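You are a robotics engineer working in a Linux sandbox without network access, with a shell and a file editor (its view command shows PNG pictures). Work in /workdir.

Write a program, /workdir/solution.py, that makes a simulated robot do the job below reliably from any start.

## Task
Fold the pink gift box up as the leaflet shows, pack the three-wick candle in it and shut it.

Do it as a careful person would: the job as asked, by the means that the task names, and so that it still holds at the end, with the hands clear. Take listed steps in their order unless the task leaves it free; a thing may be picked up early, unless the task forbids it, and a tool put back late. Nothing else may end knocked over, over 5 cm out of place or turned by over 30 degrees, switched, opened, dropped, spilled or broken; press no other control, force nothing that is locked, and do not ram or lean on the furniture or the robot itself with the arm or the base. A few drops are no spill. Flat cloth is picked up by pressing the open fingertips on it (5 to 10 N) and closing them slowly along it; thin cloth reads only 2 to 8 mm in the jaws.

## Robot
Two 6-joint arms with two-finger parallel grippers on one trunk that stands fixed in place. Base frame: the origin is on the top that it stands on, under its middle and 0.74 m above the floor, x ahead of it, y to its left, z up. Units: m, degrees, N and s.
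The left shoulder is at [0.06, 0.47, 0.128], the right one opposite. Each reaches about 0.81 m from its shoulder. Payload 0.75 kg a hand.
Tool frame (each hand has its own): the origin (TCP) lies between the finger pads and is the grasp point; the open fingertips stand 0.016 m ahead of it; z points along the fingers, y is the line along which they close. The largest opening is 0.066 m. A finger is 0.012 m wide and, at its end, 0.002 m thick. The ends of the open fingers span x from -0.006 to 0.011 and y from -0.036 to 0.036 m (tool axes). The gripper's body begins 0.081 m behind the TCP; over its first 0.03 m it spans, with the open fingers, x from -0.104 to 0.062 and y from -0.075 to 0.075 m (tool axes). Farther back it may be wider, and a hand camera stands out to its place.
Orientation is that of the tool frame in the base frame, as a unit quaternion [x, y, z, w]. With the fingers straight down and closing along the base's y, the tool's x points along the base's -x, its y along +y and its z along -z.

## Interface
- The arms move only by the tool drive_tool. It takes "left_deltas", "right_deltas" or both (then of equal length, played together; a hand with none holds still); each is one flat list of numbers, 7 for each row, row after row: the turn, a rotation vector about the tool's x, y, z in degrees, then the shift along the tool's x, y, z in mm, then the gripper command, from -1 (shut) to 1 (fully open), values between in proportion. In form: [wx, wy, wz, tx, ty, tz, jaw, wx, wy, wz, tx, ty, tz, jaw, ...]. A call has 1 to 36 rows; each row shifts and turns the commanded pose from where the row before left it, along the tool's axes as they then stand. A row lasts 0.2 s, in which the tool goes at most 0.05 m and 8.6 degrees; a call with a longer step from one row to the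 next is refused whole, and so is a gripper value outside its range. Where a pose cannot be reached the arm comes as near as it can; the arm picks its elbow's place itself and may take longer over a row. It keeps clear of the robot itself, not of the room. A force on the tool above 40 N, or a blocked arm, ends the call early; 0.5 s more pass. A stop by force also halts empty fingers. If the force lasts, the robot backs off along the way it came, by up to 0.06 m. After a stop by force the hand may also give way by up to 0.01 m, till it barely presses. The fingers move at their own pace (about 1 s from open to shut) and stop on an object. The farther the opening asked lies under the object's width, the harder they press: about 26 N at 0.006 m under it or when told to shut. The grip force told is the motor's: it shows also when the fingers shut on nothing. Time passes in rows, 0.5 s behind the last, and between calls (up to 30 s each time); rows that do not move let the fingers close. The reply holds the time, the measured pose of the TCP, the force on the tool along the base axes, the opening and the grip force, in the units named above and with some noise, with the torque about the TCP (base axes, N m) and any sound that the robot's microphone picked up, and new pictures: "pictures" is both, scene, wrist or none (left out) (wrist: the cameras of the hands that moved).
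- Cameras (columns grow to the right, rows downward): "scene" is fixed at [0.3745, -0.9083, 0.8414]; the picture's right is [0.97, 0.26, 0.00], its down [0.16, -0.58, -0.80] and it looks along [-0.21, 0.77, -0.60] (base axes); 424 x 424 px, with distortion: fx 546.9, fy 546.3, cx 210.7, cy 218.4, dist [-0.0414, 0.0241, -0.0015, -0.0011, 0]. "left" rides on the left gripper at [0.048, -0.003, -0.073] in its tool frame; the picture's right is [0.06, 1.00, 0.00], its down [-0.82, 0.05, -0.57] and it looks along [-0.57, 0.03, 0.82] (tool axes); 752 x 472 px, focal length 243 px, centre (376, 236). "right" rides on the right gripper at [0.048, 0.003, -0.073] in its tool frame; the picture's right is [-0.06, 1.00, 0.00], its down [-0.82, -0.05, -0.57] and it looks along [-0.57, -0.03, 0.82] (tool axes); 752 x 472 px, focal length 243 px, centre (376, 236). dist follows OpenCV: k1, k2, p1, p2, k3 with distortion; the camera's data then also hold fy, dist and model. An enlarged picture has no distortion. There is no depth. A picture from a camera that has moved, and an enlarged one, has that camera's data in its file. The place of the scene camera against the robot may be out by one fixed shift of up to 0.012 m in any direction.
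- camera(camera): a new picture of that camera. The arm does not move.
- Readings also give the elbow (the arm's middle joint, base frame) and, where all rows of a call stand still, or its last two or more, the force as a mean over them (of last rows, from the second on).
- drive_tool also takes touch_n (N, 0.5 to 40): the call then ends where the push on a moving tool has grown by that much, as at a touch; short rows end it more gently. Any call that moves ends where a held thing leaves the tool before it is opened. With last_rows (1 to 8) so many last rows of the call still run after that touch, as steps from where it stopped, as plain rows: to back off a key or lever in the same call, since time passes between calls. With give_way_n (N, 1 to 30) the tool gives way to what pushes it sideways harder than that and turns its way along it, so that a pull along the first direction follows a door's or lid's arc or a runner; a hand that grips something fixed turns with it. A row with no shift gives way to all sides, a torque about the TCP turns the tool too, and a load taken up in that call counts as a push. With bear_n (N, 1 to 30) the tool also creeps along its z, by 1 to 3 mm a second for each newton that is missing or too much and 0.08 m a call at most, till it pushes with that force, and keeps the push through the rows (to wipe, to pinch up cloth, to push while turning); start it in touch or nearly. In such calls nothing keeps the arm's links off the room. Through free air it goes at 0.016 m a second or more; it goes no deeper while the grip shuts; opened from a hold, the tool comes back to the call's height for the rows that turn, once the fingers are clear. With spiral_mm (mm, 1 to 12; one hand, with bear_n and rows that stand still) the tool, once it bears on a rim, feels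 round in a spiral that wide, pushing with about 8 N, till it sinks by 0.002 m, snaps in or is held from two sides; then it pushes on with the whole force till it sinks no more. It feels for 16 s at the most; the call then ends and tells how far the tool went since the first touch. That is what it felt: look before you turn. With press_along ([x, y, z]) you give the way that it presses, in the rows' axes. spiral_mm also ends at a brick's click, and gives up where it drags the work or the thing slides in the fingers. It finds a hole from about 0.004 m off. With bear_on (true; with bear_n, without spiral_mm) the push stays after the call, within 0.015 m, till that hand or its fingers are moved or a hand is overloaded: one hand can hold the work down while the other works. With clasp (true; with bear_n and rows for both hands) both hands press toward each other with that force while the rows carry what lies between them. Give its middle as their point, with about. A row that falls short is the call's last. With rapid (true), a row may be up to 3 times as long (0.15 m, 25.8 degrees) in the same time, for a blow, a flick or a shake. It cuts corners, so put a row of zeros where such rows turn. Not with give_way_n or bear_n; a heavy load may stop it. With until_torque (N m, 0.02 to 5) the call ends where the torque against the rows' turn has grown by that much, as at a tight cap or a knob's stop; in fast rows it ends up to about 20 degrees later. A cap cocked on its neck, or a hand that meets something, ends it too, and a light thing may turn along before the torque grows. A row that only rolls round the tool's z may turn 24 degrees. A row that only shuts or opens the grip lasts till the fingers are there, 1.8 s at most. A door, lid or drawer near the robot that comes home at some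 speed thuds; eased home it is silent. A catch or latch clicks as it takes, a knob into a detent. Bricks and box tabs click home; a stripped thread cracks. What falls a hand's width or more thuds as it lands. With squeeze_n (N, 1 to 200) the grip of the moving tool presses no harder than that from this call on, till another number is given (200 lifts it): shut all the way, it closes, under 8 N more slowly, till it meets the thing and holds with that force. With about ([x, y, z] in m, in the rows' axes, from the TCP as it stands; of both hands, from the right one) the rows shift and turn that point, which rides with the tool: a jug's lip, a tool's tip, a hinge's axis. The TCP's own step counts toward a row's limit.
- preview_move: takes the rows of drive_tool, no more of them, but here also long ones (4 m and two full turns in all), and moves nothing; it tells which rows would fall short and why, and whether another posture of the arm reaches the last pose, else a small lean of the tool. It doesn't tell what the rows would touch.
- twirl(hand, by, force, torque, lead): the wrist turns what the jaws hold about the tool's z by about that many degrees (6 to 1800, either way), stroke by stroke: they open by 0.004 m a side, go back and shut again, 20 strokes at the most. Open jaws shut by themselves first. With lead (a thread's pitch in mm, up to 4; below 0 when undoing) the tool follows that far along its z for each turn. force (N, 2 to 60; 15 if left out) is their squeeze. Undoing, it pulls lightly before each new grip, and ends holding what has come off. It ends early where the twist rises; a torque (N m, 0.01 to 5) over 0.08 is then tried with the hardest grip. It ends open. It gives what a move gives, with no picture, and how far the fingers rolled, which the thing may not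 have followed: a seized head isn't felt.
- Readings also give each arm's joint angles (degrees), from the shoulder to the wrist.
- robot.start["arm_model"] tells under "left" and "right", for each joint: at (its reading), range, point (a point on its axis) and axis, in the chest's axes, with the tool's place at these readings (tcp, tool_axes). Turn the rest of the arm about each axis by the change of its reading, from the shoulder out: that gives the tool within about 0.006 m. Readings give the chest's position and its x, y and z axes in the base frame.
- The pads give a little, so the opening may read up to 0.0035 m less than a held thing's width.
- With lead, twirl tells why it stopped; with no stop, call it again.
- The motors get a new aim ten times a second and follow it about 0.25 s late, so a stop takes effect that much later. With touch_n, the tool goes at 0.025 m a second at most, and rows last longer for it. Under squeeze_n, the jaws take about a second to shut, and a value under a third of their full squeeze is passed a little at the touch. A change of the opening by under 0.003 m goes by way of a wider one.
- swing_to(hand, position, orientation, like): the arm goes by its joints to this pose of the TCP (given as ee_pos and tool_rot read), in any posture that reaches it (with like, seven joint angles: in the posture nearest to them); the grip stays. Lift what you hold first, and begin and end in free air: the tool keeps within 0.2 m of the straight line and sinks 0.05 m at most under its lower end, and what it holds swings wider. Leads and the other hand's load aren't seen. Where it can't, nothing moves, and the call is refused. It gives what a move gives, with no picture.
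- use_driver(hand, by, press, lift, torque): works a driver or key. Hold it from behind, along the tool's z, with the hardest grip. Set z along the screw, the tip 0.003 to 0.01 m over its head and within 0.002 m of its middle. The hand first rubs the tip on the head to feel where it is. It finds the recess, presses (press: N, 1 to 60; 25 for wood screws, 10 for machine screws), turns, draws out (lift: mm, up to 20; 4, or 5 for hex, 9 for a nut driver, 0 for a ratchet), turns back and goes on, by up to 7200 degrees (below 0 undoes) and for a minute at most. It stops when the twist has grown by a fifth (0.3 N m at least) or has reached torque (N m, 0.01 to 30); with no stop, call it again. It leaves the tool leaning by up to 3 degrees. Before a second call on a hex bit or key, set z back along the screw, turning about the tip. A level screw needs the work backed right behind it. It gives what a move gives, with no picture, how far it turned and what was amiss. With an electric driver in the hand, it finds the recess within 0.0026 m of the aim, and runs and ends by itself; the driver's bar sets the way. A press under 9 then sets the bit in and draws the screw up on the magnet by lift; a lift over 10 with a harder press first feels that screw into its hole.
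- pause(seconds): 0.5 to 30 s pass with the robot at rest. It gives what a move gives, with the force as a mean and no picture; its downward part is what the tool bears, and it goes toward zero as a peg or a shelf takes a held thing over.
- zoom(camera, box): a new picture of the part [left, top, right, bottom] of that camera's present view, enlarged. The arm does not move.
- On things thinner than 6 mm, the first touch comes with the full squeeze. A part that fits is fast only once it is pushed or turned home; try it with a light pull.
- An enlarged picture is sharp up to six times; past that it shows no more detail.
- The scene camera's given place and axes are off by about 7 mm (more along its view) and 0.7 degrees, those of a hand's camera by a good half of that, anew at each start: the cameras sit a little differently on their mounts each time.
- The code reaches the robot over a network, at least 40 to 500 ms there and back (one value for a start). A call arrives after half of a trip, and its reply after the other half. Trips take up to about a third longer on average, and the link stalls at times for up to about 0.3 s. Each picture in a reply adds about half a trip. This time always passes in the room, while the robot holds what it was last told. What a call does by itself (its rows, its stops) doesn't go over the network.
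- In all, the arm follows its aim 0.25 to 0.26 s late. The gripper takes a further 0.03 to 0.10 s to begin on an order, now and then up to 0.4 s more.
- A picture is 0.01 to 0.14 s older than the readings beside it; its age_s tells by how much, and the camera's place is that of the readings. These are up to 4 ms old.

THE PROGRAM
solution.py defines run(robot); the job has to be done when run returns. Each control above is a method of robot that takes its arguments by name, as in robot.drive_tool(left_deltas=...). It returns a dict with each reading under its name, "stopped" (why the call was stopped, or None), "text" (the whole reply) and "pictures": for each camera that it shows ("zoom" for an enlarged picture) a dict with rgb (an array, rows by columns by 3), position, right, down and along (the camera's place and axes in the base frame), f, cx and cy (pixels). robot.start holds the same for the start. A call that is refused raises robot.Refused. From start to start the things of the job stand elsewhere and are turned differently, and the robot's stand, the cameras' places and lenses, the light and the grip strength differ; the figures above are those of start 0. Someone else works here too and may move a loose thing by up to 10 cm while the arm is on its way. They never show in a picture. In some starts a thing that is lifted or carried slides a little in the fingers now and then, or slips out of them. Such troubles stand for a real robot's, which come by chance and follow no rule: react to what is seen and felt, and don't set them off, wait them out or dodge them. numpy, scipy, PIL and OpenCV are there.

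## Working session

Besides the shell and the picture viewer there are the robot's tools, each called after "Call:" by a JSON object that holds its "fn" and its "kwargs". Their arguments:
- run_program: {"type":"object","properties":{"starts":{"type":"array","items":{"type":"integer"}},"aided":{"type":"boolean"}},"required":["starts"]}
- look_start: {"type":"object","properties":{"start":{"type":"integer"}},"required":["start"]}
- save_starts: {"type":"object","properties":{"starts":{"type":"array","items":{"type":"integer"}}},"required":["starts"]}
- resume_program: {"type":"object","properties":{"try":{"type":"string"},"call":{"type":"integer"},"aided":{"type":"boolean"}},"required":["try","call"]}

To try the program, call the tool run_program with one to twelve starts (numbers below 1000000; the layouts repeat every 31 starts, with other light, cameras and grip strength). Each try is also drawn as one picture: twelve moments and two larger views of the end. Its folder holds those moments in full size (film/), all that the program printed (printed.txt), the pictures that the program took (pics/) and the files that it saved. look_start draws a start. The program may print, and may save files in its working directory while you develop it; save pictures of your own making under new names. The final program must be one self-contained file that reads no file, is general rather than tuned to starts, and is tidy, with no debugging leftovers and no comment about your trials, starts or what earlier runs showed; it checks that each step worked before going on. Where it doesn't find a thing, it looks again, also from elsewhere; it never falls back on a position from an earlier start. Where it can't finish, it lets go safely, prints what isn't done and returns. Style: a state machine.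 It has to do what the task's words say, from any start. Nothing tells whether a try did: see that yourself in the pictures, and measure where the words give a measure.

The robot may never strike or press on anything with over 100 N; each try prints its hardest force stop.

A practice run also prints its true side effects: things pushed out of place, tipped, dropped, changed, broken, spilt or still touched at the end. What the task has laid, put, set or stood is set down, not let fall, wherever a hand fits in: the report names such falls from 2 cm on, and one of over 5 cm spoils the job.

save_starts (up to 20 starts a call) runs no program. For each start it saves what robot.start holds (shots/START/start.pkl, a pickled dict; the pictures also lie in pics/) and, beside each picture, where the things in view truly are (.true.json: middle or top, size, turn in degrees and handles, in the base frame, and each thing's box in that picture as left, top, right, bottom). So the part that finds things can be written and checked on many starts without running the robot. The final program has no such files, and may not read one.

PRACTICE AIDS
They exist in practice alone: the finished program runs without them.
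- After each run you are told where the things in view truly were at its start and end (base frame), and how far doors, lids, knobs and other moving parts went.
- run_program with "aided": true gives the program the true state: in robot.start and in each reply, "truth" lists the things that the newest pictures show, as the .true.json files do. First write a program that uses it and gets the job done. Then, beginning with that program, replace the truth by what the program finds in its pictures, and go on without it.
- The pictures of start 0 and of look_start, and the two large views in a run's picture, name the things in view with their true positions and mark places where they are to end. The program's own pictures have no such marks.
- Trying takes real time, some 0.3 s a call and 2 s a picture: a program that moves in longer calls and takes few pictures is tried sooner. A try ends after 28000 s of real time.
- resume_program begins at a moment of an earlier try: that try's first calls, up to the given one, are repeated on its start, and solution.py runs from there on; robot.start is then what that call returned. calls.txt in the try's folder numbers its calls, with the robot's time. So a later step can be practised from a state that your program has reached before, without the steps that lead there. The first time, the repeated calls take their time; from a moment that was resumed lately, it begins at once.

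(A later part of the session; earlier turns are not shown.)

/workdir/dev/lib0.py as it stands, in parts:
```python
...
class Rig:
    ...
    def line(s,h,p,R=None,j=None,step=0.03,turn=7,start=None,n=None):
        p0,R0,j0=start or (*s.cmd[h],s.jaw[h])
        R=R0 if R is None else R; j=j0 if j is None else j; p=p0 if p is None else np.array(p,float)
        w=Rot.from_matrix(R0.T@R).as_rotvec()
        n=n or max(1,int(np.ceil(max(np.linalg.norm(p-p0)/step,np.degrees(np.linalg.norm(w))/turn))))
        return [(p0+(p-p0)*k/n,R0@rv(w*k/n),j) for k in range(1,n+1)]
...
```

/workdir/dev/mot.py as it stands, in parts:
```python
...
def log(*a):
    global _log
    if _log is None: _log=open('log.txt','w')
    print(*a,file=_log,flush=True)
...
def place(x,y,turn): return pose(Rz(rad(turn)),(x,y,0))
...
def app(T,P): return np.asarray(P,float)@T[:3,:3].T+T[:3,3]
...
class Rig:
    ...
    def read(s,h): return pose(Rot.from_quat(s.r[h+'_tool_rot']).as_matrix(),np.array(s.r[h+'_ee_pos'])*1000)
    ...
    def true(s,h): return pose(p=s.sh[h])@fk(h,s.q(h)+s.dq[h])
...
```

```bash
cd /workdir/dev; for f in dry.py dr.sh rs.py mk.sh lg.sh clr.py qc.py; do echo "### $f"; cat $f; done; cat ../runs/063_start29/log.txt; nproc; free -g
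```

```text
### dry.py
"""dry run of solution.py: python3 dry.py [call numbers to draw]"""
import sys,os,itertools
os.chdir('/tmp'); exec(open('/workdir/solution.py').read())
from scipy.spatial import ConvexHull
def bx(x,y,z): return np.array(list(itertools.product(x,y,z)),float)
def pieces(g):
    P={'rail':bx((-17,20),(-75,75),(-73,-100)),'cam':bx((20,62),(-12,12),(-71,-92)),'motor':bx((-38,28),(-30,30),(-100,-132)),
       'd405':np.array([(x,y,z) for y in(-25,25) for x,z in((-102,-95),(-113,-118),(-72,-138),(-38,-132),(-38,-114),(-58,-114))],float),'wrist':bx((-40,20),(-32,32),(-132,-220))}
    for s in(1,-1): P['f+' if s>0 else 'f-']=np.vstack([bx(x,(s*(g/2+a),s*(g/2+b)),(z,)) for x,a,b,z in(((-1,10),0,1.5,16),((-19,20),5,24,-36),((-25,28),7,26,-52),((-18,20),7,26,-73))])
    return P
_c={}
def model(g):
    g=round(g)
    if g not in _c:
        o={}
        for k,V in pieces(g).items():
            H=ConvexHull(V); E={tuple(sorted((t[i],t[i-1]))) for t in H.simplices for i in range(3)}
            S=np.vstack([np.linspace(V[a],V[b],int(np.linalg.norm(V[a]-V[b])/8)+2) for a,b in E]); o[k]=(V,H.equations,S,H.simplices)
        _c[g]=o
    return _c[g]
def fill(line):
    c=np.array(line,'f4'); lo=c.min(0); hi=c.max(0); G=[p for p in itertools.product(np.arange(lo[0],hi[0],5),np.arange(lo[1],hi[1],5)) if cv2.pointPolygonTest(c,(float(p[0]),float(p[1])),False)>0]
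    E=np.vstack([np.linspace(a,b,int(np.linalg.norm(a-b)/3)+2) for a,b in zip(c,np.roll(c,1,0))]); Q=np.vstack([E]+([G] if G else [])); return np.c_[Q,np.full(len(Q),1.5)]
PTS={k:fill(v[3]) for k,v in PANELS.items()}
def dist(eq,P): return (P@eq[:,:3].T+eq[:,3]).max(1).min()
def draw(st,F,ang,views=((0,20),(90,10),(0,90)),c=(0,0,70),sc=.95,n=480):
    tris=[]
    for k,T in folded(ang).items(): tris.append((app(T,np.c_[PANELS[k][3],np.full(len(PANELS[k][3]),1.5)]),(230,150,170)))
    for h,(T,g) in st.items():
        for k,(V,eq,S,sx) in model(g).items():
            W=app(inv(F)@T,V); tris+=[(W[t],(90,140,220) if h==L else (110,200,110)) for t in sx]
    out=[]
    for az,el in views:
        d=np.array([cos(az)*cos(el),sin(az)*cos(el),sin(el)]); r=np.array([-sin(az),cos(az),0]); up=np.cross(d,r); im=np.full((n,n,3),255,'u1'); zb=np.full((n,n),-1e9); Y,X=np.mgrid[:n,:n]
        for W,col in tris:
            Q=np.c_[(W-c)@r*sc+n/2,n/2-(W-c)@up*sc,W@d]; m=np.zeros((n,n),'u1'); cv2.fillPoly(m,[Q[:,:2].round().astype('i4')],1); m=m>0
            if not m.any(): continue
            a=np.linalg.lstsq(np.c_[Q[:,:2],np.ones(len(Q))],Q[:,2],rcond=None)[0]; z=np.clip(a[0]*X[m]+a[1]*Y[m]+a[2],Q[:,2].min(),Q[:,2].max()); N=np.linalg.svd(W-W.mean(0))[2][2]
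            ok=z>zb[m]; ys,xs=Y[m][ok],X[m][ok]; zb[ys,xs]=z[ok]; im[ys,xs]=np.array(col)*(.5+.5*abs(N@unit(d+up*.7+r*.4)))
        out.append(im)
    return np.hstack(out)
class Fake:
    class Refused(Exception): pass
    def __init__(s):
        s.start=pickle.load(open('/workdir/shots/29/start.pkl','rb')); s.ang={}; s.n=0; s.ims=[]; s.g=None; s.t=0
        s.q={h:canon(h,s.start[h+'_joint angles']) for h in HANDS}; s.gap={h:66 for h in HANDS}
    def expect(s,g,ang): s.ang.update(ang)
    def reply(s):
        s.n+=1; r={'text':'','stopped':None,'t':s.t,'pictures':{'scene':s.start['pictures']['scene'],'zoom':None},'truth':[{'name':'pink gift box','centre':BOX,'yaw':YAW[0],'tilt':0},{'name':'three-wick candle','centre':[.108,.269,.017],'yaw':28}]}
        for h in HANDS:
            q=s.q[h]; T=fk(h,q); a=deg(q); k=-SIDE[h]
            r.update({h+'_ee_pos':T[:3,3]/1000,h+'_tool_rot':Rot.from_matrix(T[:3,:3]).as_quat(),h+'_joint angles':[k*a[0],a[1],0,a[2],k*a[3],a[4],k*a[5]],h+'_opening':(s.gap[h] if s.gap[h]!=40 else 59)/1000})
        return r
    def swing_to(s,hand,like,**k): sweep(hand,s.q[hand],canon(hand,like)); s.q[hand]=canon(hand,like); s.t+=2.5; print('  swing',hand,deg(s.q[hand]).round()) if (s.q[hand]<LO).any() or (s.q[hand]>HI).any() or 'q' in sys.argv else 0; return s.reply()
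    def camera(s,**k): return s.reply()
    zoom=pause=camera
    def drive_tool(s,**k):
        for h in HANDS:
            D=np.reshape(k.get(h+'_deltas',[]),(-1,7))
            if len(D) and(np.linalg.norm(D[:,:3],axis=1).max()>8.6 or np.linalg.norm(D[:,3:6],axis=1).max()>50): print('ROW TOO LONG',s.n+1,np.linalg.norm(D[:,:3],axis=1).max(),np.linalg.norm(D[:,3:6],axis=1).max())
        s.t+=.2*max(len(k.get(h+'_deltas',[]))/7 for h in HANDS)+.9
        return s.reply()
G=[None]; _init=Rig.__init__
def init(g,robot): _init(g,robot); G[0]=g
Rig.__init__=init
def against(h,T,gap,note,lim):
    g=G[0]; B=folded(fake.ang)
    for p,Q in PTS.items():
        Q=app(inv(T)@g.F@B[p],Q)
        for k,(V,eq,S,_) in model(gap).items(): note(f'{h[0]}:{k}/{p}',dist(eq,Q)-1.5,lim)
def sweep(h,a,b):
    bad={}; o=OTHER[h]; To=fk(o,fake.q[o])
    def note(k,v,lim):
        if v<lim: bad[k]=min(v,bad.get(k,1e9))
    if not hasattr(G[0],'box'): return
    for t in np.linspace(0,1,14):
        T=fk(h,a+(b-a)*t); against(h,T,fake.gap[h],note,14)
        for k,(V,eq,S,_) in model(fake.gap[h]).items():
            W=app(T,S); note(f'{h[0]}:{k}/mast',(np.hypot(W[:,0],W[:,1])-np.where(W[:,2]<90,55,30)).min(),20); note(f'{k}/table',W[:,2].min(),20)
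            for j,(_,e2,_,_) in model(fake.gap[o]).items(): note(f'{k}/other {j}',dist(e2,app(inv(To),W)),20)
    if bad: print(f'#{fake.n+1} SWING line {sys._getframe(4).f_lineno} {sys._getframe(4).f_code.co_name}',' '.join(f'{k}={v:.0f}' for k,v in sorted(bad.items(),key=lambda x:x[1])[:4]))
BOX=[.222,-.014,.002];YAW=[90]
fake=Fake(); _play=Rig.play
def play(g,ways,**kw):
    n=max(len(w) for w in ways.values()); bad={}; qa=dict(g.qaim); n0=fake.n
    def note(k,v,lim):
        if v<lim: bad[k]=min(v,bad.get(k,1e9))
    for i in range(n):
        A={h:ways[h][min(i,len(ways[h])-1)] if h in ways else g.aim[h] for h in HANDS}; T={h:A[h].T() for h in HANDS}; Mo={h:model(A[h].gap) for h in HANDS}
        for h in ways:
            q=ik(h,T[h],qa[h]); note(h[0]+':jump',-deg(abs(q-qa[h]).max()),-14); qa[h]=q
            for j in range(6): note(f'{h[0]}:lim{j}',deg(min(q[j]-LO[j],HI[j]-q[j])),8)
            note(h[0]+':elbow',-deg(q[2]),-152); note(h[0]+':straight',deg(q[2]),40); note(h[0]+':sing',abs(deg(q[4])),12)
            for k,(V,eq,S,_) in Mo[h].items():
                if k[0]!='f': note(f'{h[0]}:{k}/table',app(T[h],V)[:,2].min(),12)
            for k,(V,eq,S,_) in Mo[h].items():
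                W=app(T[h],S); note(f'{h[0]}:{k}/mast',(np.hypot(W[:,0],W[:,1])-np.where(W[:,2]<90,55,30)).min(),20)
        D=inv(T[L])@T[R]
        if np.linalg.norm(D[:3,3])<330:
            for a,(_,eq,_,_) in Mo[L].items():
                for b,(_,_,S,_) in Mo[R].items(): note(f'L{a}/R{b}',dist(eq,app(D,S)),15)
        if kw.get('free') and i<n-1:
            for h in ways: against(h,T[h],A[h].gap,note,2)
        if i==n-1:
            B=folded(fake.ang)
            for h in HANDS:
                for p,Q in PTS.items():
                    Q=app(inv(T[h])@g.F@B[p],Q)
                    for k,(V,eq,S,_) in Mo[h].items():
                        if k[0]=='f': note(f'{h[0]}:shank/{p}',dist(eq,np.vstack([Q[Q[:,2]<4],[999,0,0]]))-1.5,1)
                        else: note(f'{h[0]}:{k}/{p}',dist(eq,Q)-1.5,8)
    r=_play(g,ways,**kw); BOX[:2]=g.F[:2,3]/1000; YAW[0]=90+deg(np.arctan2(g.F[1,0],g.F[0,0]))
    for h in ways: fake.q[h]=g.qaim[h]; fake.gap[h]=g.aim[h].gap
    g.r.update(fake.reply()); fake.n-=1
    if bad: print(f'#{fake.n} line {sys._getframe(2).f_lineno} {sys._getframe(2).f_code.co_name}',' '.join(f'{k}={v:.0f}' for k,v in sorted(bad.items(),key=lambda x:x[1])[:5]))
    if any(n0<int(a)<=fake.n for a in sys.argv[1:] if a.isdigit()): fake.ims.append(draw({h:(T[h],A[h].gap) for h in HANDS},g.F,fake.ang))
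    return r
Rig.play=play
if __name__=='__main__':
    run(fake); print('calls',fake.n,'time',round(fake.t))
    if fake.ims: cv2.imwrite('/workdir/pics/m1.png',np.vstack(fake.ims)[...,::-1])
### dr.sh
python3 /workdir/dev/dry.py "$@" | sed -E 's/ [lr]:shank\/[a-zA-Z]+=-?[0-4]\b//g' | grep -vE "^#[0-9]+ line [0-9]+ [a-z_<>]+$"
### rs.py
"rs.py try call files... : build solution.py with the rig's state of that call"
import sys,pickle,base64,glob,subprocess
d=glob.glob(f'/workdir/runs/{sys.argv[1]}*')[0]; f=open(d+'/snaps.pkl','rb'); S={}
while True:
    try: x=pickle.load(f); S[x['n']]=x
    except EOFError: break
n=int(sys.argv[2]); k=max(i for i in S if i<=n); x=S[k]; x['n']=n
open('/workdir/dev/state.py','w').write(f"STATE={base64.b64encode(pickle.dumps(x))!r}\n")
subprocess.run(['/workdir/dev/mk.sh',*sys.argv[3:],'state.py']); print(d.split('/')[-1],n,'from snap',k)
### mk.sh
#!/bin/bash
cd /workdir/dev; cat "$@" > ../solution.py; python3 -m py_compile ../solution.py
### lg.sh
#!/bin/bash
cd /workdir; d=$(ls -d runs/* | tail -1); cat $d/log.txt | sed 's/  */ /g; s/\[ /[/g'; tail -5 $d/printed.txt
### clr.py
import sys; sys.argv=sys.argv[:1]
exec(open('/workdir/dev/dry.py').read().split("BOX=[")[0])
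def clear(A,ang,F=place(215,0,0),skip=()):
    "A: {hand: aim in its own mirrored frame}; gives dict of clearances"
    T={h:a.mirrored(h).into(F).T() for h,a in A.items()}; Mo={h:model(A[h].gap) for h in A}; out={}; B=folded(ang)
    if len(A)==2:
        D=inv(T[L])@T[R]
        for a,(_,eq,_,_) in Mo[L].items():
            for b,(_,_,S,_) in Mo[R].items(): out[f'L{a}/R{b}']=dist(eq,app(D,S))
    for h in A:
        for k,(V,eq,S,_) in Mo[h].items():
            W=app(T[h],S); out[f'{h[0]}:{k}/mast']=(np.hypot(W[:,0],W[:,1])-np.where(W[:,2]<90,55,30)).min()
            if k[0]=='f': continue
            out[f'{h[0]}:{k}/table']=app(T[h],V)[:,2].min()
            for p,Q in PTS.items(): out[f'{h[0]}:{k}/{p}']=dist(eq,app(inv(T[h])@F@B[p],Q))-1.5
    return out
def worst(c,n=3): return ' '.join(f'{k}={v:.0f}' for k,v in sorted(c.items(),key=lambda x:x[1])[:n])
def qs(h,a,F=place(215,0,0),bent=0): return deg(ik(h,a.mirrored(h).into(F).T(),bent=bent)).round()
### qc.py
HALF=[(96,0),(97.5,6),(101,9.5),(106,11),(106,85.3),(103.8,85.3),(102.3,109),(88.3,134),(60,134),(56.5,130.5),None,(55,135),(55,141.3),(50.5,141.3),(50.5,148),(48,198),(38,198),None,(18,198),(-18,198),None,(-38,198),(-48,198),(-50.5,148),(-50.5,141.3),(-55,141.3),(-55,135),None,(-56.5,130.5),(-60,134),(-88.3,134),(-102.3,109),(-104,85.5),None,(-109.5,77),(-110.5,85),(-114,92),(-120,99),(-128,106),(-140,114),(-153,121.3),(-189,121.3),(-204.5,77.5),(-211.7,77.5),(-211.7,73.3),(-236,73.3),(-244,71.5),(-251.5,66.5),(-256,60),(-258,52),(-258,0)]
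def outline(step=4):
    P=[];N=[];I=[]
    for s in(1,-1):
        for k,(a,b) in enumerate(zip(HALF[:-1],HALF[1:])):
            if a is None or b is None: continue
            a=np.array(a,float)*[1,s];b=np.array(b,float)*[1,s];L=np.linalg.norm(b-a);n=max(1,int(L/step));t=(b-a)/L
            for i in range(n):
                P.append([*(a+(b-a)*(i+.5)/n),3]);N.append([t[1]*s,-t[0]*s,0]);I.append(k)
    return np.array(P),np.array(N),np.array(I)
OP,ON,OI=outline()
def pinkness(rgb):
    f=cv2.GaussianBlur(rgb.astype(np.float32),(0,0),.7)+4
    a=np.log(f[...,0]/f[...,1]);b=np.log(f[...,2]/f[...,1])
    return np.clip((a-.1)/.2,0,1)*np.clip((b+.35)/.25,0,1)*np.clip((f[...,0]-40)/30,0,1)
def camR(pic):
    M=np.column_stack([pic['right'],pic['down'],pic['along']]);u,_,v=np.linalg.svd(M);return u@v
def pr(pic,C,Rc,P):
    d=(P-C)@Rc; return np.column_stack([pic['cx']+pic['f']*d[:,0]/d[:,2],pic['cy']+pic['f']*d[:,1]/d[:,2]])-.5,d[:,2]
def fitflat(pic,c,B):
    pk=pinkness(pic['rgb']); C0=B.T@(pic['position']-c)*1000; R0=B.T@camR(pic); x=np.zeros(6)
    pose=lambda x:(C0+x[:3],rv(x[3:]/200)@R0)
    for rng in (30,20,12,8,5,4,3):
        uv,z=pr(pic,*pose(x),OP); n=pr(pic,*pose(x),OP+ON*.5)[0]-uv
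        t=pr(pic,*pose(x),OP+np.cross(ON,[0,0,.5]))[0]-uv; m=t[:,::-1]*[1,-1]; m/=np.linalg.norm(m,axis=1)[:,None]; m*=np.sign((m*n).sum(1))[:,None]
        s=np.arange(-rng-2,rng+2.1,.5); Q=uv[:,None]+m[:,None]*s[:,None]
        pf=map_coordinates(pk,[Q[...,1],Q[...,0]],order=1,cval=np.nan)
        gr=np.nan_to_num(pf[:,:-4]-pf[:,4:]); k=gr.argmax(1); 
        w=np.clip(gr-.3*gr.max(1)[:,None],0,None)*(abs(np.arange(gr.shape[1])-k[:,None])<5); off=(w*s[2:-2]).sum(1)/(w.sum(1)+1e-9)
        far=uv+m*(off[:,None]+6); lum=map_coordinates(pic['rgb'][...,0].astype(float),[far[:,1],far[:,0]],order=1)
        ok=(gr.max(1)>.3)&(z>20)&(lum>70); tg=uv+m*off[:,None]
        f=lambda x:np.r_[((pr(pic,*pose(x),OP[ok])[0]-tg[ok])*m[ok]).sum(1),x/30]
        r=least_squares(f,x,loss='cauchy',f_scale=rng/4); x=r.x
    return x,pose(x),ok,r.fun[:-6]

def quickcal(g,F):
    out={}
    for h in HANDS:
        sg=SIDE[h]; D=[]
        g.swing(h,pose(grip(-90*sg,70),[230,230*sg,170]))
    for h in HANDS:
        sg=SIDE[h]; D=[]
        for k,(az,el,ro,p) in enumerate([(0,80,0,(0,130,120)),(25,60,30,(20,120,100)),(-25,60,-20,(-20,100,90)),(0,50,0,(0,70,80)),(0,90,-25,(10,140,110))]):
            g.go(h,F@pose(grip((-90+az)*sg,el,ro*sg),np.array(p)*[1,sg,1])); g.go(h,pictures='wrist'); pic=g.r['pictures'][h]
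            x,(C,Rc),ok,r=fitflat(pic,F[:3,3]/1000,F[:3,:3]); log(h,ok.sum(),np.median(abs(r)),x)
            if ok.sum()>80 and np.median(abs(r))<.6: D.append((F@pose(Rc,C),inv(g.read(h))@pose(camR(pic),pic['position']*1000),g.q(h)))
            pickle.dump((pic,g.read(h)),open(f'fing_{h}.pkl','wb'))
        def res(x):
            o=[]
            for Tw,M,q in D:
                T=pose(p=x[12:15])@fk(h,q+rad(x[:6]))@pose(rv(rad(x[9:12])),x[6:9])@M
                o+=[*(T[:3,3]-Tw[:3,3]),*(3*deg(rotvec(T[:3,:3]@Tw[:3,:3].T)))]
            return np.r_[o,x[:6]/3,x[6:9]/2,x[9:12]/.4,x[12:15]/3]
        r=least_squares(res,np.zeros(15)); log(h,r.x,r.fun[:-15].reshape(-1,6).std(0))
        g.go(h,pose(grip(-90*sg,70),[230,230*sg,170]))
        g.dq[h]=rad(r.x[:6]); g.sh[h]=r.x[12:15]
SOUND ['heard: click, click']
#183 seat 5 [4.0, -6.8, 15.5] l [ 9 82 55] e [ 0.8 -0.5 -2.4] g0 innerL95 topL84 outerL90 fearL90 front90 bearL90 back86 |0,0,2 y0 t0
#184 seat 10 [1.0, -7.4, 17.4] l [ 9 83 54] e [ 0.9  0.2 -3.5] g0 innerL90 topL90 outerL90 fearL90 front90 bearL90 back86 |0,0,2 y0 t0
#185 seat 14 [-0.4, -6.8, 24.3] l [ 9 83 54] e [ 1.   0.8 -3.3] g0 innerL89 topL92 outerL90 fearL90 front90 bearL90 back86 |0,0,2 y0 t1
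nger_force: 0.1
right_joint angles: [42.2, -1.4, 0.0, 112.6, 23.3, 54.8, 120.7]
right_elbow: [0.1013, -0.4373, 0.4268]
left joints allow a turn about the tool's z of: [320.0, -20.0]
chest position: [-0.0001, 0.0001, 0.128]
chest axes: [[1.0, 0.0, 0.0002], [0.0, 1.0, 0.0001], [-0.0002, -0.0001, 1.0]]
#188 seated l [ 38 141 136] e [-0.4 -1.7 -0.9] g0 innerL89 topL91 outerL89 fearL90 front90 bearL90 back86 |0,0,2 y0 t0
SOUND ['heard: click, click']
#191 seat 5 [1.4, 3.4, 13.7] r [ 8 82 56] e [-0.1 -0.4 -1.3] g0 fearR90 front90 outerR90 topR81 innerR98 bearR89 back86 |0,0,2 y0 t0
#192 seat 10 [1.9, 10.4, 20.5] r [ 8 82 55] e [-0.4 -0.2 -2.2] g0 fearR90 front90 outerR90 topR90 innerR90 bearR89 back86 |0,0,2 y0 t0
#193 seat 14 [1.2, 9.3, 23.7] r [ 8 85 54] e [-0.1  2.1 -2.5] g0 fearR90 front90 outerR90 topR93 innerR88 bearR89 back86 |0,0,5 y0 t2
ger_force: 24.8
right_joint angles: [59.7, 22.3, 0.0, 91.0, 12.0, 76.0, 143.3]
right_elbow: [0.1442, -0.3232, 0.3825]
right joints allow a turn about the tool's z of: [30.0, -310.0]
chest position: [-0.0001, 0.0001, 0.128]
chest axes: [[1.0, 0.0, 0.0002], [0.0, 1.0, -0.0001], [-0.0002, 0.0001, 1.0]]
#196 seated r [ 38 144 133] e [ 1.1  1.7 -3.7] g0 fearR90 front90 outerR89 topR92 innerR87 bearR89 back86 |0,0,2 y0 t0
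candle 0.0
#201 over l [-3  1 30] e [-3.2  0.6 -3.2] g0 back86 |0,0,3 y0 t2
#203 set l [-2  2 18] e [-2.3  1.7 -4.9] g59 back86 lid-2 |0,0,3 y0 t1
[-163.1  227.8   17. ] 28.0
#209 grab l [56 39 26] e [ 1.6  1.  -2.8] g2 front90 back86 |-1,1,2 y0 t0
#212 95 r [-49  75 102] e [-1.  -1.3  1.3] g39 back86 wingR99 lid4 |-3,2,2 y-1 t1
#213 155 r [-57  49  98] e [-1.5  1.  -1.9] g20 back87 wingR99 |-4,2,2 y-1 t0
#214 flat r [-62  45  98] e [-0.4  1.3 -1.7] g6 back87 wingR99 lid2 |-5,4,2 y-2 t0
#219 95 l [-54  76  99] e [-9.  -0.5 -1.7] g37 wingL-110 back87 wingR172 lid-2 |28,-21,3 y-26 t1
#220 155 l [-53  52  96] e [-0.4  4.5 -4.4] g19 wingL-140 back87 wingR172 lid-1 |35,-15,5 y-18 t3
  #221 F l [-5. 30.  4.]
#221 flat l [-58  48  95] e [ 0.6  3.8 -5. ] g0 wingL-140 back87 wingR172 lid12 |42,-6,22 y-7 t20
#223 off l [ 18 159 143] e [ 0.7 -0.2  2.2] g43 wingL-83 back87 wingR172 |-3,18,4 y4 t1
#227 (50, -18, 33) l [-26   4 180] e [-4.5 -3.6  8.3] g32 front90 wingL-81 back90 wingR172 lid15 tuck22 |-2,13,2 y2 t0
#228 (110, -34, 30) l [-23   6 139] e [ 2.2 -2.   3.8] g37 front90 wingL-81 back90 wingR172 lid13 tuck100 |-4,14,2 y2 t0
#230 off r [ 29 159 135] e [ 0.   0.4 -0.7] g43 wingL-81 back90 wingR104 lid12 tuck106 |-5,14,2 y2 t0
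#230 alone l [-25   6 137] e [ 0.2 -1.9  1.5] g37 front90 wingL-81 back90 wingR104 lid12 tuck106 |-5,14,2 y2 t0
#231 55 l [25  8 93] e [ 1.5 -0.4  1.3] g38 front90 wingL-81 back92 wingR104 lid52 tuck107 |-4,11,2 y2 t0
#232 74 l [32  7 64] e [ 1.1 -1.  -0.4] g38 front90 wingL-80 back92 wingR104 lid71 tuck104 |-7,10,2 y2 t0
#233 open l [38  8 98] e [ 0.  -0.1 -7.3] g54 front90 wingL-80 back92 wingR104 lid72 tuck102 |-7,9,2 y2 t0
#235 pressed l [34  0 49] e [-1.6  2.3 -4.3] g0 front89 wingL-80 back92 wingR104 lid91 tuck102 |-7,11,2 y2 t0
#238 done l [ 45 187 157] e [-1.4 -0.4  3.2] g0 front89 wingL-80 back92 wingR104 lid91 tuck102 |0,-0,2 y0 t0
2
               total        used        free      shared  buff/cache   available
Mem:               3           0           3           0           0           3
Swap:              0           0           0
```

```bash
cd /workdir; ls runs/063_start29/pics | grep png | tr '\n' ' '; sed -n 205,224p runs/063_start29/calls.txt | cut -c1-150; cat dev/mont.py; ls runs/063_start29/film
```

```text
219_scene.png 223_scene.png 224_scene.png 225_scene.png 228_scene.png 231_scene.png 232_scene.png 233_scene.png 236_scene.png 241_scene.png 243_scene.png 245_scene.png 249_scene.png 252_scene.png 253_scene.png 254_scene.png 259_scene.png 260_scene.png 261_scene.png 263_scene.png 267_scene.png 268_scene.png 270_scene.png 271_scene.png 272_scene.png 273_scene.png 275_scene.png 278_scene.png 279_scene.png 280_zoom.png 205 450.2 s camera
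206 451.8 s swing_to
207 454.0 s drive_tool
208 456.1 s drive_tool
209 457.6 s drive_tool
210 459.6 s swing_to
211 461.8 s drive_tool
212 464.6 s drive_tool
213 467.0 s drive_tool
214 468.8 s drive_tool
215 471.9 s drive_tool
216 474.2 s drive_tool
217 475.5 s swing_to
218 477.7 s drive_tool
219 480.6 s drive_tool
220 482.8 s drive_tool
221 484.5 s drive_tool
222 488.1 s drive_tool
223 490.0 s drive_tool
224 492.1 s drive_tool
import sys,glob
from PIL import Image,ImageDraw
def mont(fs,cols,w,out='/workdir/pics/m1.png'):
    ims=[Image.open(f).convert('RGB') for f in fs]
    ims=[im.resize((w,int(im.height*w/im.width)),Image.LANCZOS) for im in ims]
    rows=[ims[i:i+cols] for i in range(0,len(ims),cols)]
    W=Image.new('RGB',(w*cols,sum(max(i.height for i in r) for r in rows)))
    y=0;k=0
    for r in rows:
        for i,im in enumerate(r):
            W.paste(im,(i*w,y)); ImageDraw.Draw(W).text((i*w+3,y+3),fs[k].split('/')[-1][:-4],fill=(0,255,0));k+=1
        y+=max(i.height for i in r)
    W.save(out)
if __name__=='__main__':
    cols=int(sys.argv[1]);w=int(sys.argv[2]); mont(sys.argv[3:],cols,w)
00_0s.png
01_50s.png
02_104s.png
03_166s.png
04_268s.png
05_399s.png
06_442s.png
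07_465s.png
08_483s.png
09_502s.png
10_516s.png
11_531s.png
```

```bash
cd /workdir; P=runs/063_start29/pics; python3 dev/mont.py 3 500 $P/249_scene.png $P/254_scene.png $P/259_scene.png $P/260_scene.png $P/263_scene.png $P/280_zoom.png
```

```text
(no output)
```

View /workdir/pics/m1.png

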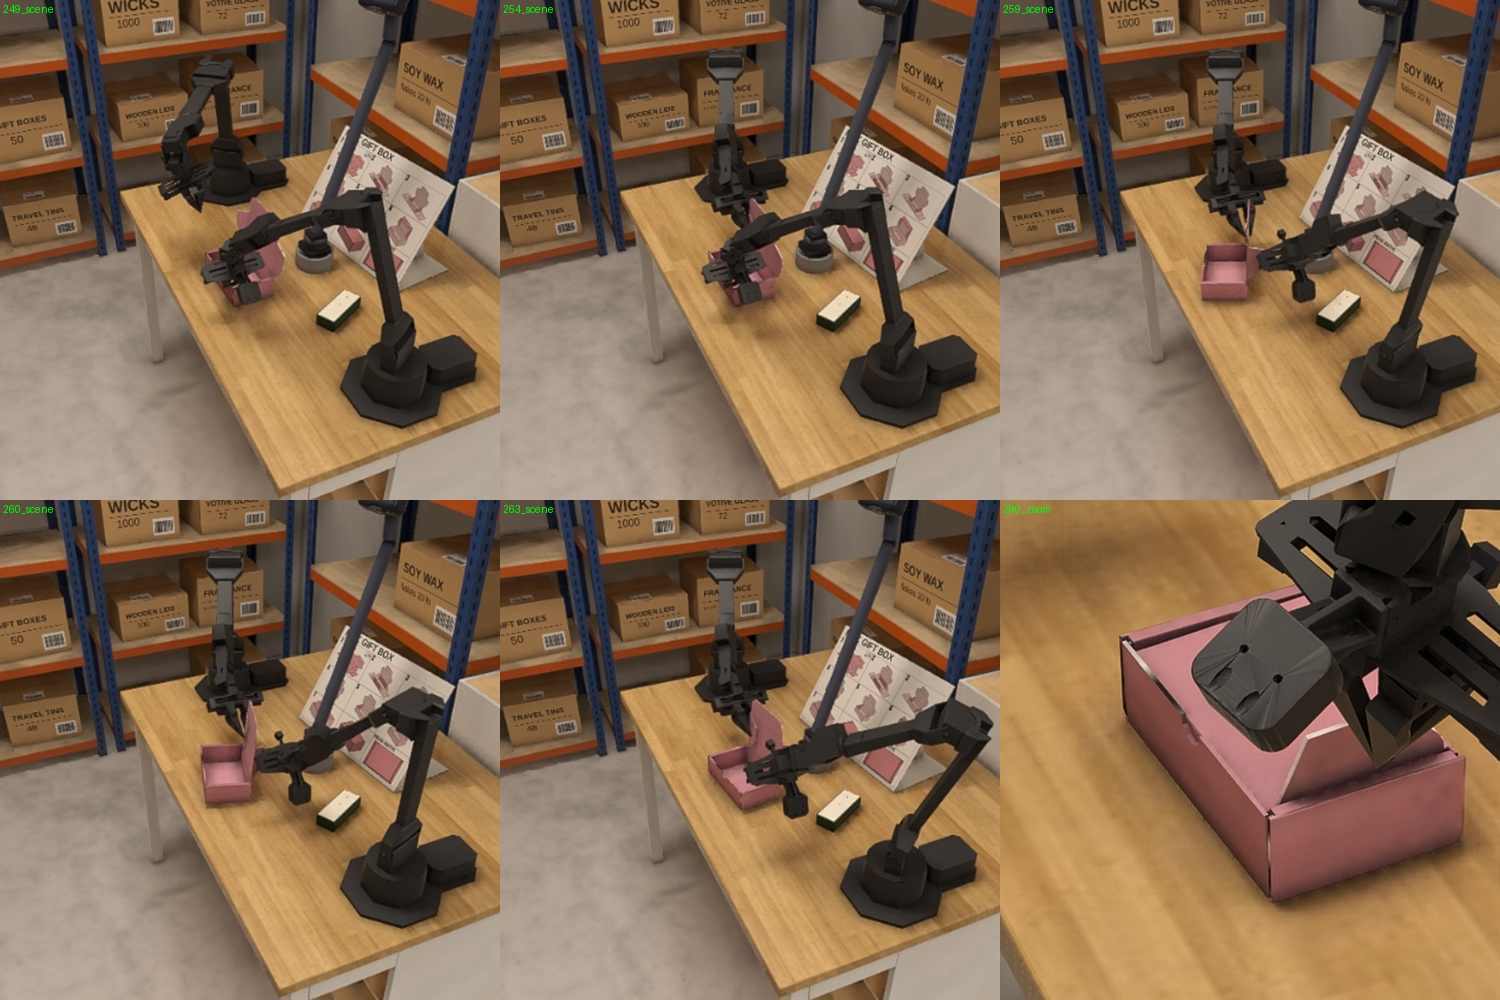

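```bash
cd /workdir; cat dev/e9.py; python3 - <<'E'
import pickle,numpy as np,json
np.set_printoptions(precision=3,suppress=True,linewidth=170)
for i in range(0,31):
    s=pickle.load(open(f'shots/{i}/start.pkl','rb')); p=s['pictures']['scene']
    t=json.load(open(__import__('glob').glob(f'shots/{i}/pics/*scene.true.json')[0]))
    t=t if isinstance(t,list) else t.get('things',t)
    b=[x for x in t if x['name']=='pink gift box'][0]; c=[x for x in t if 'candle' in x['name']]
    print(i,np.array(p['position']),round(p['f']),p['rgb'].shape[:2],s['pictures']['left']['rgb'].shape[:2],round(s['pictures']['left']['f']),'box',b['centre'][:2],b['yaw'],'c',c[0]['centre'] if c else None,c[0]['yaw'] if c else None, np.array(s['left_ee_pos']),np.array(s['right_ee_pos']))
print(p.keys(),s['pictures']['left'].keys()); print({k:v for k,v in s['pictures']['left'].items() if k!='rgb'})
E
```

```text
def run(robot):
    global FRIC,SAG
    g=Rig(robot); rng=np.random.default_rng(int(robot.start['left_ee_pos'][0]*1e4)); D=[]; FRIC=FRIC*1e-6; SAG=SAG*0
    for h in HANDS: g.sync(h); g.swing(h,Aim((230,260,150),lean(0,15),66).mirrored(h))
    g.call('camera',camera='scene'); box=g.box
    def rec(h,pic=False):
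        D.append(dict(h=h,q=g.q(h),c=g.qaim[h].copy(),t=g.r['t'],pic=g.r['pictures'][h] if pic else None,T=g.read(h),f=g.r[h+'_ft_force'],m=g.r[h+'_torque'],gap=g.r[h+'_opening']))
    c=np.array(box['centre'])*1000
    for h in HANDS:
        k=0
        while k<16:
            a=Aim((rng.uniform(100,330),rng.uniform(20,200)+c[1]*SIDE[h]*.5,rng.uniform(65,130)),lean(rng.uniform(-25,25),rng.uniform(-10,45),rng.uniform(30,210)),66)
            q=ik(h,a.mirrored(h).T())
            if q[2]>rad(150) or q[2]<rad(40) or abs(q[4])<.25 or abs(q[5])>2.6: continue
            k+=1; g.go(h,a,step=35,turn=8); rec(h); d=rng.normal(size=3)*15
            g.go(h,a.by(*d).but(M=a.M@rv(rng.normal(size=3)*.05)),step=6,turn=2); rec(h); g.go(h,g.now(h),pictures='wrist'); rec(h,True)
        g.go(h,Aim((230,280,170),lean(0,15),66))
    for d in D:
        if d['pic']: d['pic']['rgb']=cv2.imencode('.png',d['pic']['rgb'])[1]
    pickle.dump((box,D),open('e9.pkl','wb'))
0 [ 0.374 -0.908  0.841] 547 (424, 424) (472, 752) 243 box [0.174, -0.029] 104.0 c [0.165, 0.278, 0.017] 38.0 [0.354 0.266 0.237] [ 0.348 -0.064  0.205]
1 [1.324 1.349 1.254] 547 (424, 424) (472, 752) 243 box [0.188, -0.005] 80.0 c [0.121, 0.293, 0.017] -174.0 [0.285 0.35  0.277] [ 0.353 -0.024  0.207]
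2 [ 0.429 -0.519  0.923] 479 (424, 424) (472, 752) 243 box [0.148, 0.005] 113.0 c [0.073, 0.298, 0.017] -142.0 [0.34  0.379 0.269] [ 0.396 -0.47   0.204]
3 [ 0.531 -0.63   0.774] 403 (424, 424) (472, 752) 243 box [0.131, 0.004] 99.0 c [0.195, 0.259, 0.017] -40.0 [0.304 0.365 0.241] [ 0.396 -0.47   0.205]
4 [ 0.323 -0.041  1.035] 413 (424, 424) (472, 752) 243 box [0.222, -0.018] 64.0 c [0.203, 0.263, 0.017] -61.0 [0.313 0.279 0.276] [ 0.352 -0.044  0.206]
5 [0.671 0.591 0.673] 512 (424, 424) (472, 752) 243 box [0.183, 0.041] 54.0 c [0.11, 0.261, 0.019] -103.0 [0.326 0.43  0.338] [ 0.396 -0.47   0.204]
6 [0.464 0.482 0.941] 453 (424, 424) (472, 752) 243 box [0.197, 0.041] 58.0 c [0.078, 0.297, 0.017] 7.0 [0.302 0.464 0.292] [ 0.396 -0.469  0.204]
7 [0.507 0.289 0.804] 469 (424, 424) (472, 752) 243 box [0.163, -0.07] 112.0 c [0.039, 0.225, 0.017] -162.0 [0.329 0.132 0.208] [ 0.339 -0.103  0.207]
8 [ 0.445 -0.526  0.923] 460 (424, 424) (472, 752) 243 box [0.149, 0.124] 59.0 c [0.173, 0.327, 0.019] 158.0 [0.336 0.382 0.325] [ 0.396 -0.47   0.204]
9 [1.124 0.663 1.302] 547 (424, 424) (472, 752) 243 box [0.156, -0.062] 66.0 c [0.136, 0.343, 0.017] 17.0 [0.283 0.213 0.292] [ 0.289 -0.021  0.226]
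10 [ 0.34  -0.607  0.891] 452 (424, 424) (472, 752) 243 box [0.18, 0.045] 111.0 c [0.091, 0.285, 0.017] 37.0 [0.351 0.437 0.269] [ 0.396 -0.47   0.204]
11 [ 0.571 -0.333  0.825] 341 (424, 424) (472, 752) 243 box [0.198, -0.065] 121.0 c [0.241, 0.304, 0.017] 40.0 [0.294 0.198 0.268] [ 0.341 -0.096  0.207]
12 [0.572 0.629 1.136] 547 (424, 424) (472, 752) 243 box [0.232, -0.035] 74.0 c [0.087, 0.235, 0.017] 162.0 [0.343 0.24  0.241] [ 0.342 -0.089  0.207]
13 [1.229 0.762 1.086] 547 (424, 424) (472, 752) 243 box [0.149, -0.143] 55.0 c [0.079, 0.267, 0.017] 147.0 [0.29  0.014 0.206] [ 0.408 -0.378  0.233]
14 [ 1.023 -1.318  1.488] 547 (424, 424) (472, 752) 243 box [0.252, 0.057] 97.0 c [0.1, 0.235, 0.017] 116.0 [0.378 0.38  0.281] [ 0.29  -0.001  0.206]
15 [0.373 0.251 0.929] 387 (424, 424) (472, 752) 243 box [0.185, -0.085] 107.0 c [0.236, 0.211, 0.017] -28.0 [0.328 0.137 0.264] [ 0.321 -0.149  0.267]
16 [0.496 0.335 0.851] 417 (424, 424) (472, 752) 243 box [0.121, -0.088] 85.0 c [0.193, 0.256, 0.017] 2.0 [0.333 0.121 0.236] [ 0.333 -0.121  0.244]
17 [0.712 0.422 0.739] 546 (424, 424) (472, 752) 243 box [0.159, 0.041] 64.0 c [0.202, 0.293, 0.019] -68.0 [0.29  0.302 0.337] [0.29  0.003 0.205]
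18 [0.236 0.611 0.962] 447 (424, 424) (472, 752) 243 box [0.168, 0.048] 125.0 c [0.071, 0.275, 0.019] 89.0 [0.316 0.493 0.309] [ 0.396 -0.47   0.205]
19 [1.345 1.211 1.352] 547 (424, 424) (472, 752) 243 box [0.162, -0.087] 67.0 c [0.104, 0.29, 0.017] 36.0 [0.382 0.169 0.207] [ 0.335 -0.117  0.253]
20 [ 0.211 -0.671  0.619] 341 (424, 424) (472, 752) 243 box [0.222, -0.019] 93.0 c [0.216, 0.333, 0.017] 2.0 [0.333 0.254 0.248] [ 0.29  -0.014  0.227]
21 [0.824 0.81  1.372] 547 (424, 424) (472, 752) 243 box [0.158, -0.034] 102.0 c [0.103, 0.26, 0.017] -44.0 [0.328 0.261 0.283] [ 0.351 -0.047  0.206]
22 [ 0.37  -0.852  0.926] 538 (424, 424) (472, 752) 243 box [0.162, -0.007] 92.0 c [0.167, 0.255, 0.019] -115.0 [0.319 0.271 0.295] [ 0.353 -0.026  0.206]
23 [0.979 0.672 0.807] 528 (424, 424) (472, 752) 243 box [0.185, 0.036] 67.0 c [0.176, 0.242, 0.019] -173.0 [0.295 0.37  0.336] [ 0.396 -0.47   0.205]
24 [ 1.021 -0.854  1.365] 547 (424, 424) (472, 752) 243 box [0.15, 0.039] 110.0 c [0.134, 0.284, 0.019] 50.0 [0.307 0.438 0.292] [ 0.396 -0.47   0.205]
25 [0.607 0.44  0.761] 528 (424, 424) (472, 752) 243 box [0.215, 0.042] 95.0 c [0.182, 0.259, 0.019] 90.0 [0.312 0.329 0.283] [ 0.396 -0.47   0.205]
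26 [ 0.313 -0.578  0.905] 457 (424, 424) (472, 752) 243 box [0.195, -0.021] 90.0 c [0.094, 0.303, 0.017] 126.0 [0.323 0.348 0.336] [ 0.396 -0.471  0.204]
27 [ 0.203 -0.646  0.661] 354 (424, 424) (472, 752) 243 box [0.218, -0.014] 109.0 c [0.097, 0.295, 0.017] -116.0 [0.277 0.221 0.315] [ 0.289 -0.025  0.206]
28 [ 0.479 -1.18   1.131] 547 (424, 424) (472, 752) 243 box [0.157, -0.032] 92.0 c [0.111, 0.262, 0.017] 37.0 [0.368 0.291 0.208] [ 0.347 -0.07   0.206]
29 [0.699 1.234 1.003] 547 (424, 424) (472, 752) 243 box [0.222, -0.014] 89.0 c [0.108, 0.269, 0.017] 28.0 [0.29  0.204 0.285] [ 0.347 -0.071  0.206]
30 [ 0.732 -0.911  1.322] 547 (424, 424) (472, 752) 243 box [0.161, -0.074] 87.0 c [0.099, 0.256, 0.017] -150.0 [0.32  0.152 0.257] [ 0.336 -0.114  0.242]
dict_keys(['position', 'right', 'down', 'along', 'f', 'cx', 'cy', 'fy', 'dist', 'model', 'age_s', 'rgb']) dict_keys(['position', 'right', 'down', 'along', 'f', 'cx', 'cy', 'age_s', 'rgb'])
{'position': array([0.273, 0.148, 0.331]), 'right': array([-0.06 ,  0.998,  0.009]), 'down': array([0.82 , 0.044, 0.571]), 'along': array([ 0.569,  0.042, -0.821]), 'f': 243.2, 'cx': 376.0, 'cy': 236.0, 'age_s': 0.021}
```

```bash
cd /workdir; ls runs/019_start7/pics | head -8; ls runs/019_start7/pics | wc -l; python3 dev/mont.py 2 752 $(ls runs/019_start7/pics/*left.png | sed -n '3p;9p') $(ls runs/019_start1/pics/*right.png | sed -n '5p;12p')
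```

```text
000_left.json
000_left.png
000_right.json
000_right.png
000_scene.json
000_scene.png
003_scene.json
003_scene.png
72
```

View /workdir/pics/m1.png

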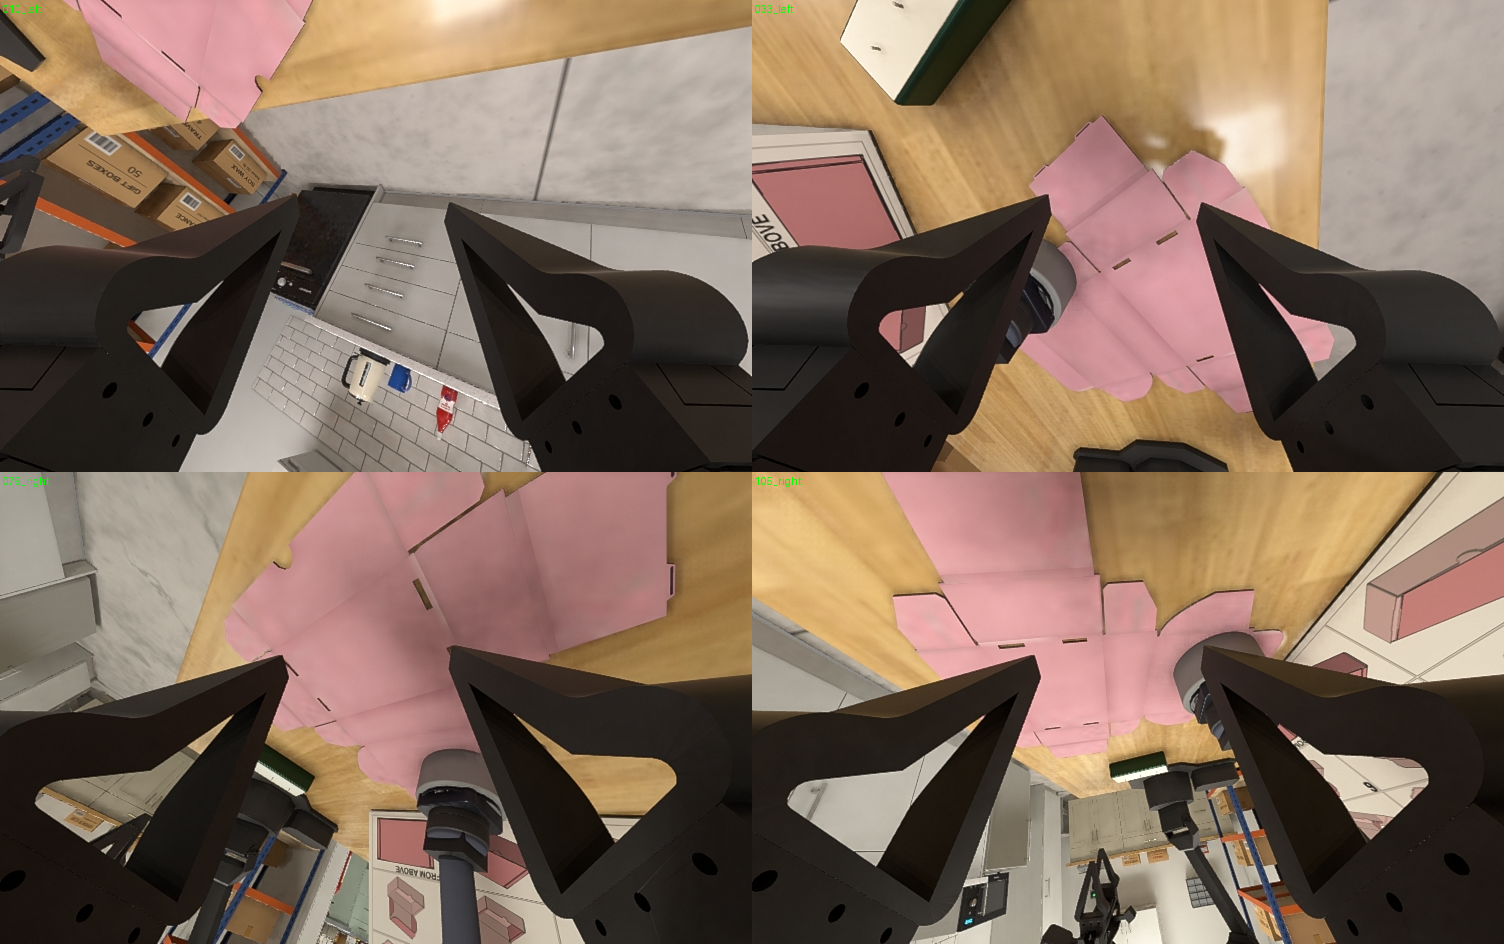

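```bash
cd /workdir
mkdir -p src; cat > /tmp/col.py <<'E'
import sys; exec(open('/workdir/dev/mot.py').read()); exec(open('/workdir/dev/geo.py').read())
import json,glob
out=np.full((700,1400,3),255,'u1'); thumbs=[]
for i in range(40):
    s=pickle.load(open(f'/workdir/shots/{i}/start.pkl','rb'))
    t=json.load(open(glob.glob(f'/workdir/shots/{i}/pics/*scene.true.json')[0])); t=t if isinstance(t,list) else t.get('things',t)
    b=[x for x in t if x['name']=='pink gift box'][0]; F=place(b['centre'][0]*1000,b['centre'][1]*1000,b['yaw']-90)
    thumbs.append(cv2.resize(s['pictures']['scene']['rgb'],(212,212),interpolation=cv2.INTER_AREA))
    for k,(n,p) in enumerate(s['pictures'].items()):
        f=cv2.GaussianBlur(p['rgb'].astype('f4'),(0,0),.8)+4
        for col,P in(((0,0,255),app(F,np.random.uniform((-170,-60,3),(80,60,3),(60,3)))),((0,140,0),np.random.uniform((60,-400,0),(280,-260,0),(40,3)))):
            d=(P/1000-p['position'])@np.column_stack([p['right'],p['down'],p['along']]); uv=(d[:,:2]/d[:,2:]*p['f']+(p['cx'],p['cy'])).astype(int)
            for (u,v),z in zip(uv,d[:,2]):
                if z>0 and 0<=u<f.shape[1] and 0<=v<f.shape[0] and f[v,u].max()>70:
                    r,g,bl=f[v,u]; cv2.circle(out,(int(100+np.log(r/g)*600)+700*(n!='scene'),int(200-np.log(bl/g)*450)),1,col,-1)
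for o in(0,700):
  for a in np.arange(-.1,.9,.1): cv2.line(out,(int(100+a*600)+o,0),(int(100+a*600)+o,700),(200,200,200) if abs(a)>.01 else(0,0,0))
for b in np.arange(-1,.4,.1): cv2.line(out,(0,int(200-b*450)),(1400,int(200-b*450)),(200,200,200) if abs(b)>.01 else(0,0,0))
T=np.vstack([np.hstack(thumbs[i:i+8]) for i in range(0,32,8)])[...,::-1]
cv2.imwrite('/workdir/pics/m1.png',np.vstack([cv2.resize(T,(1400,700),interpolation=cv2.INTER_AREA),out]))
E
python3 /tmp/col.py
```

```text
(no output)
```

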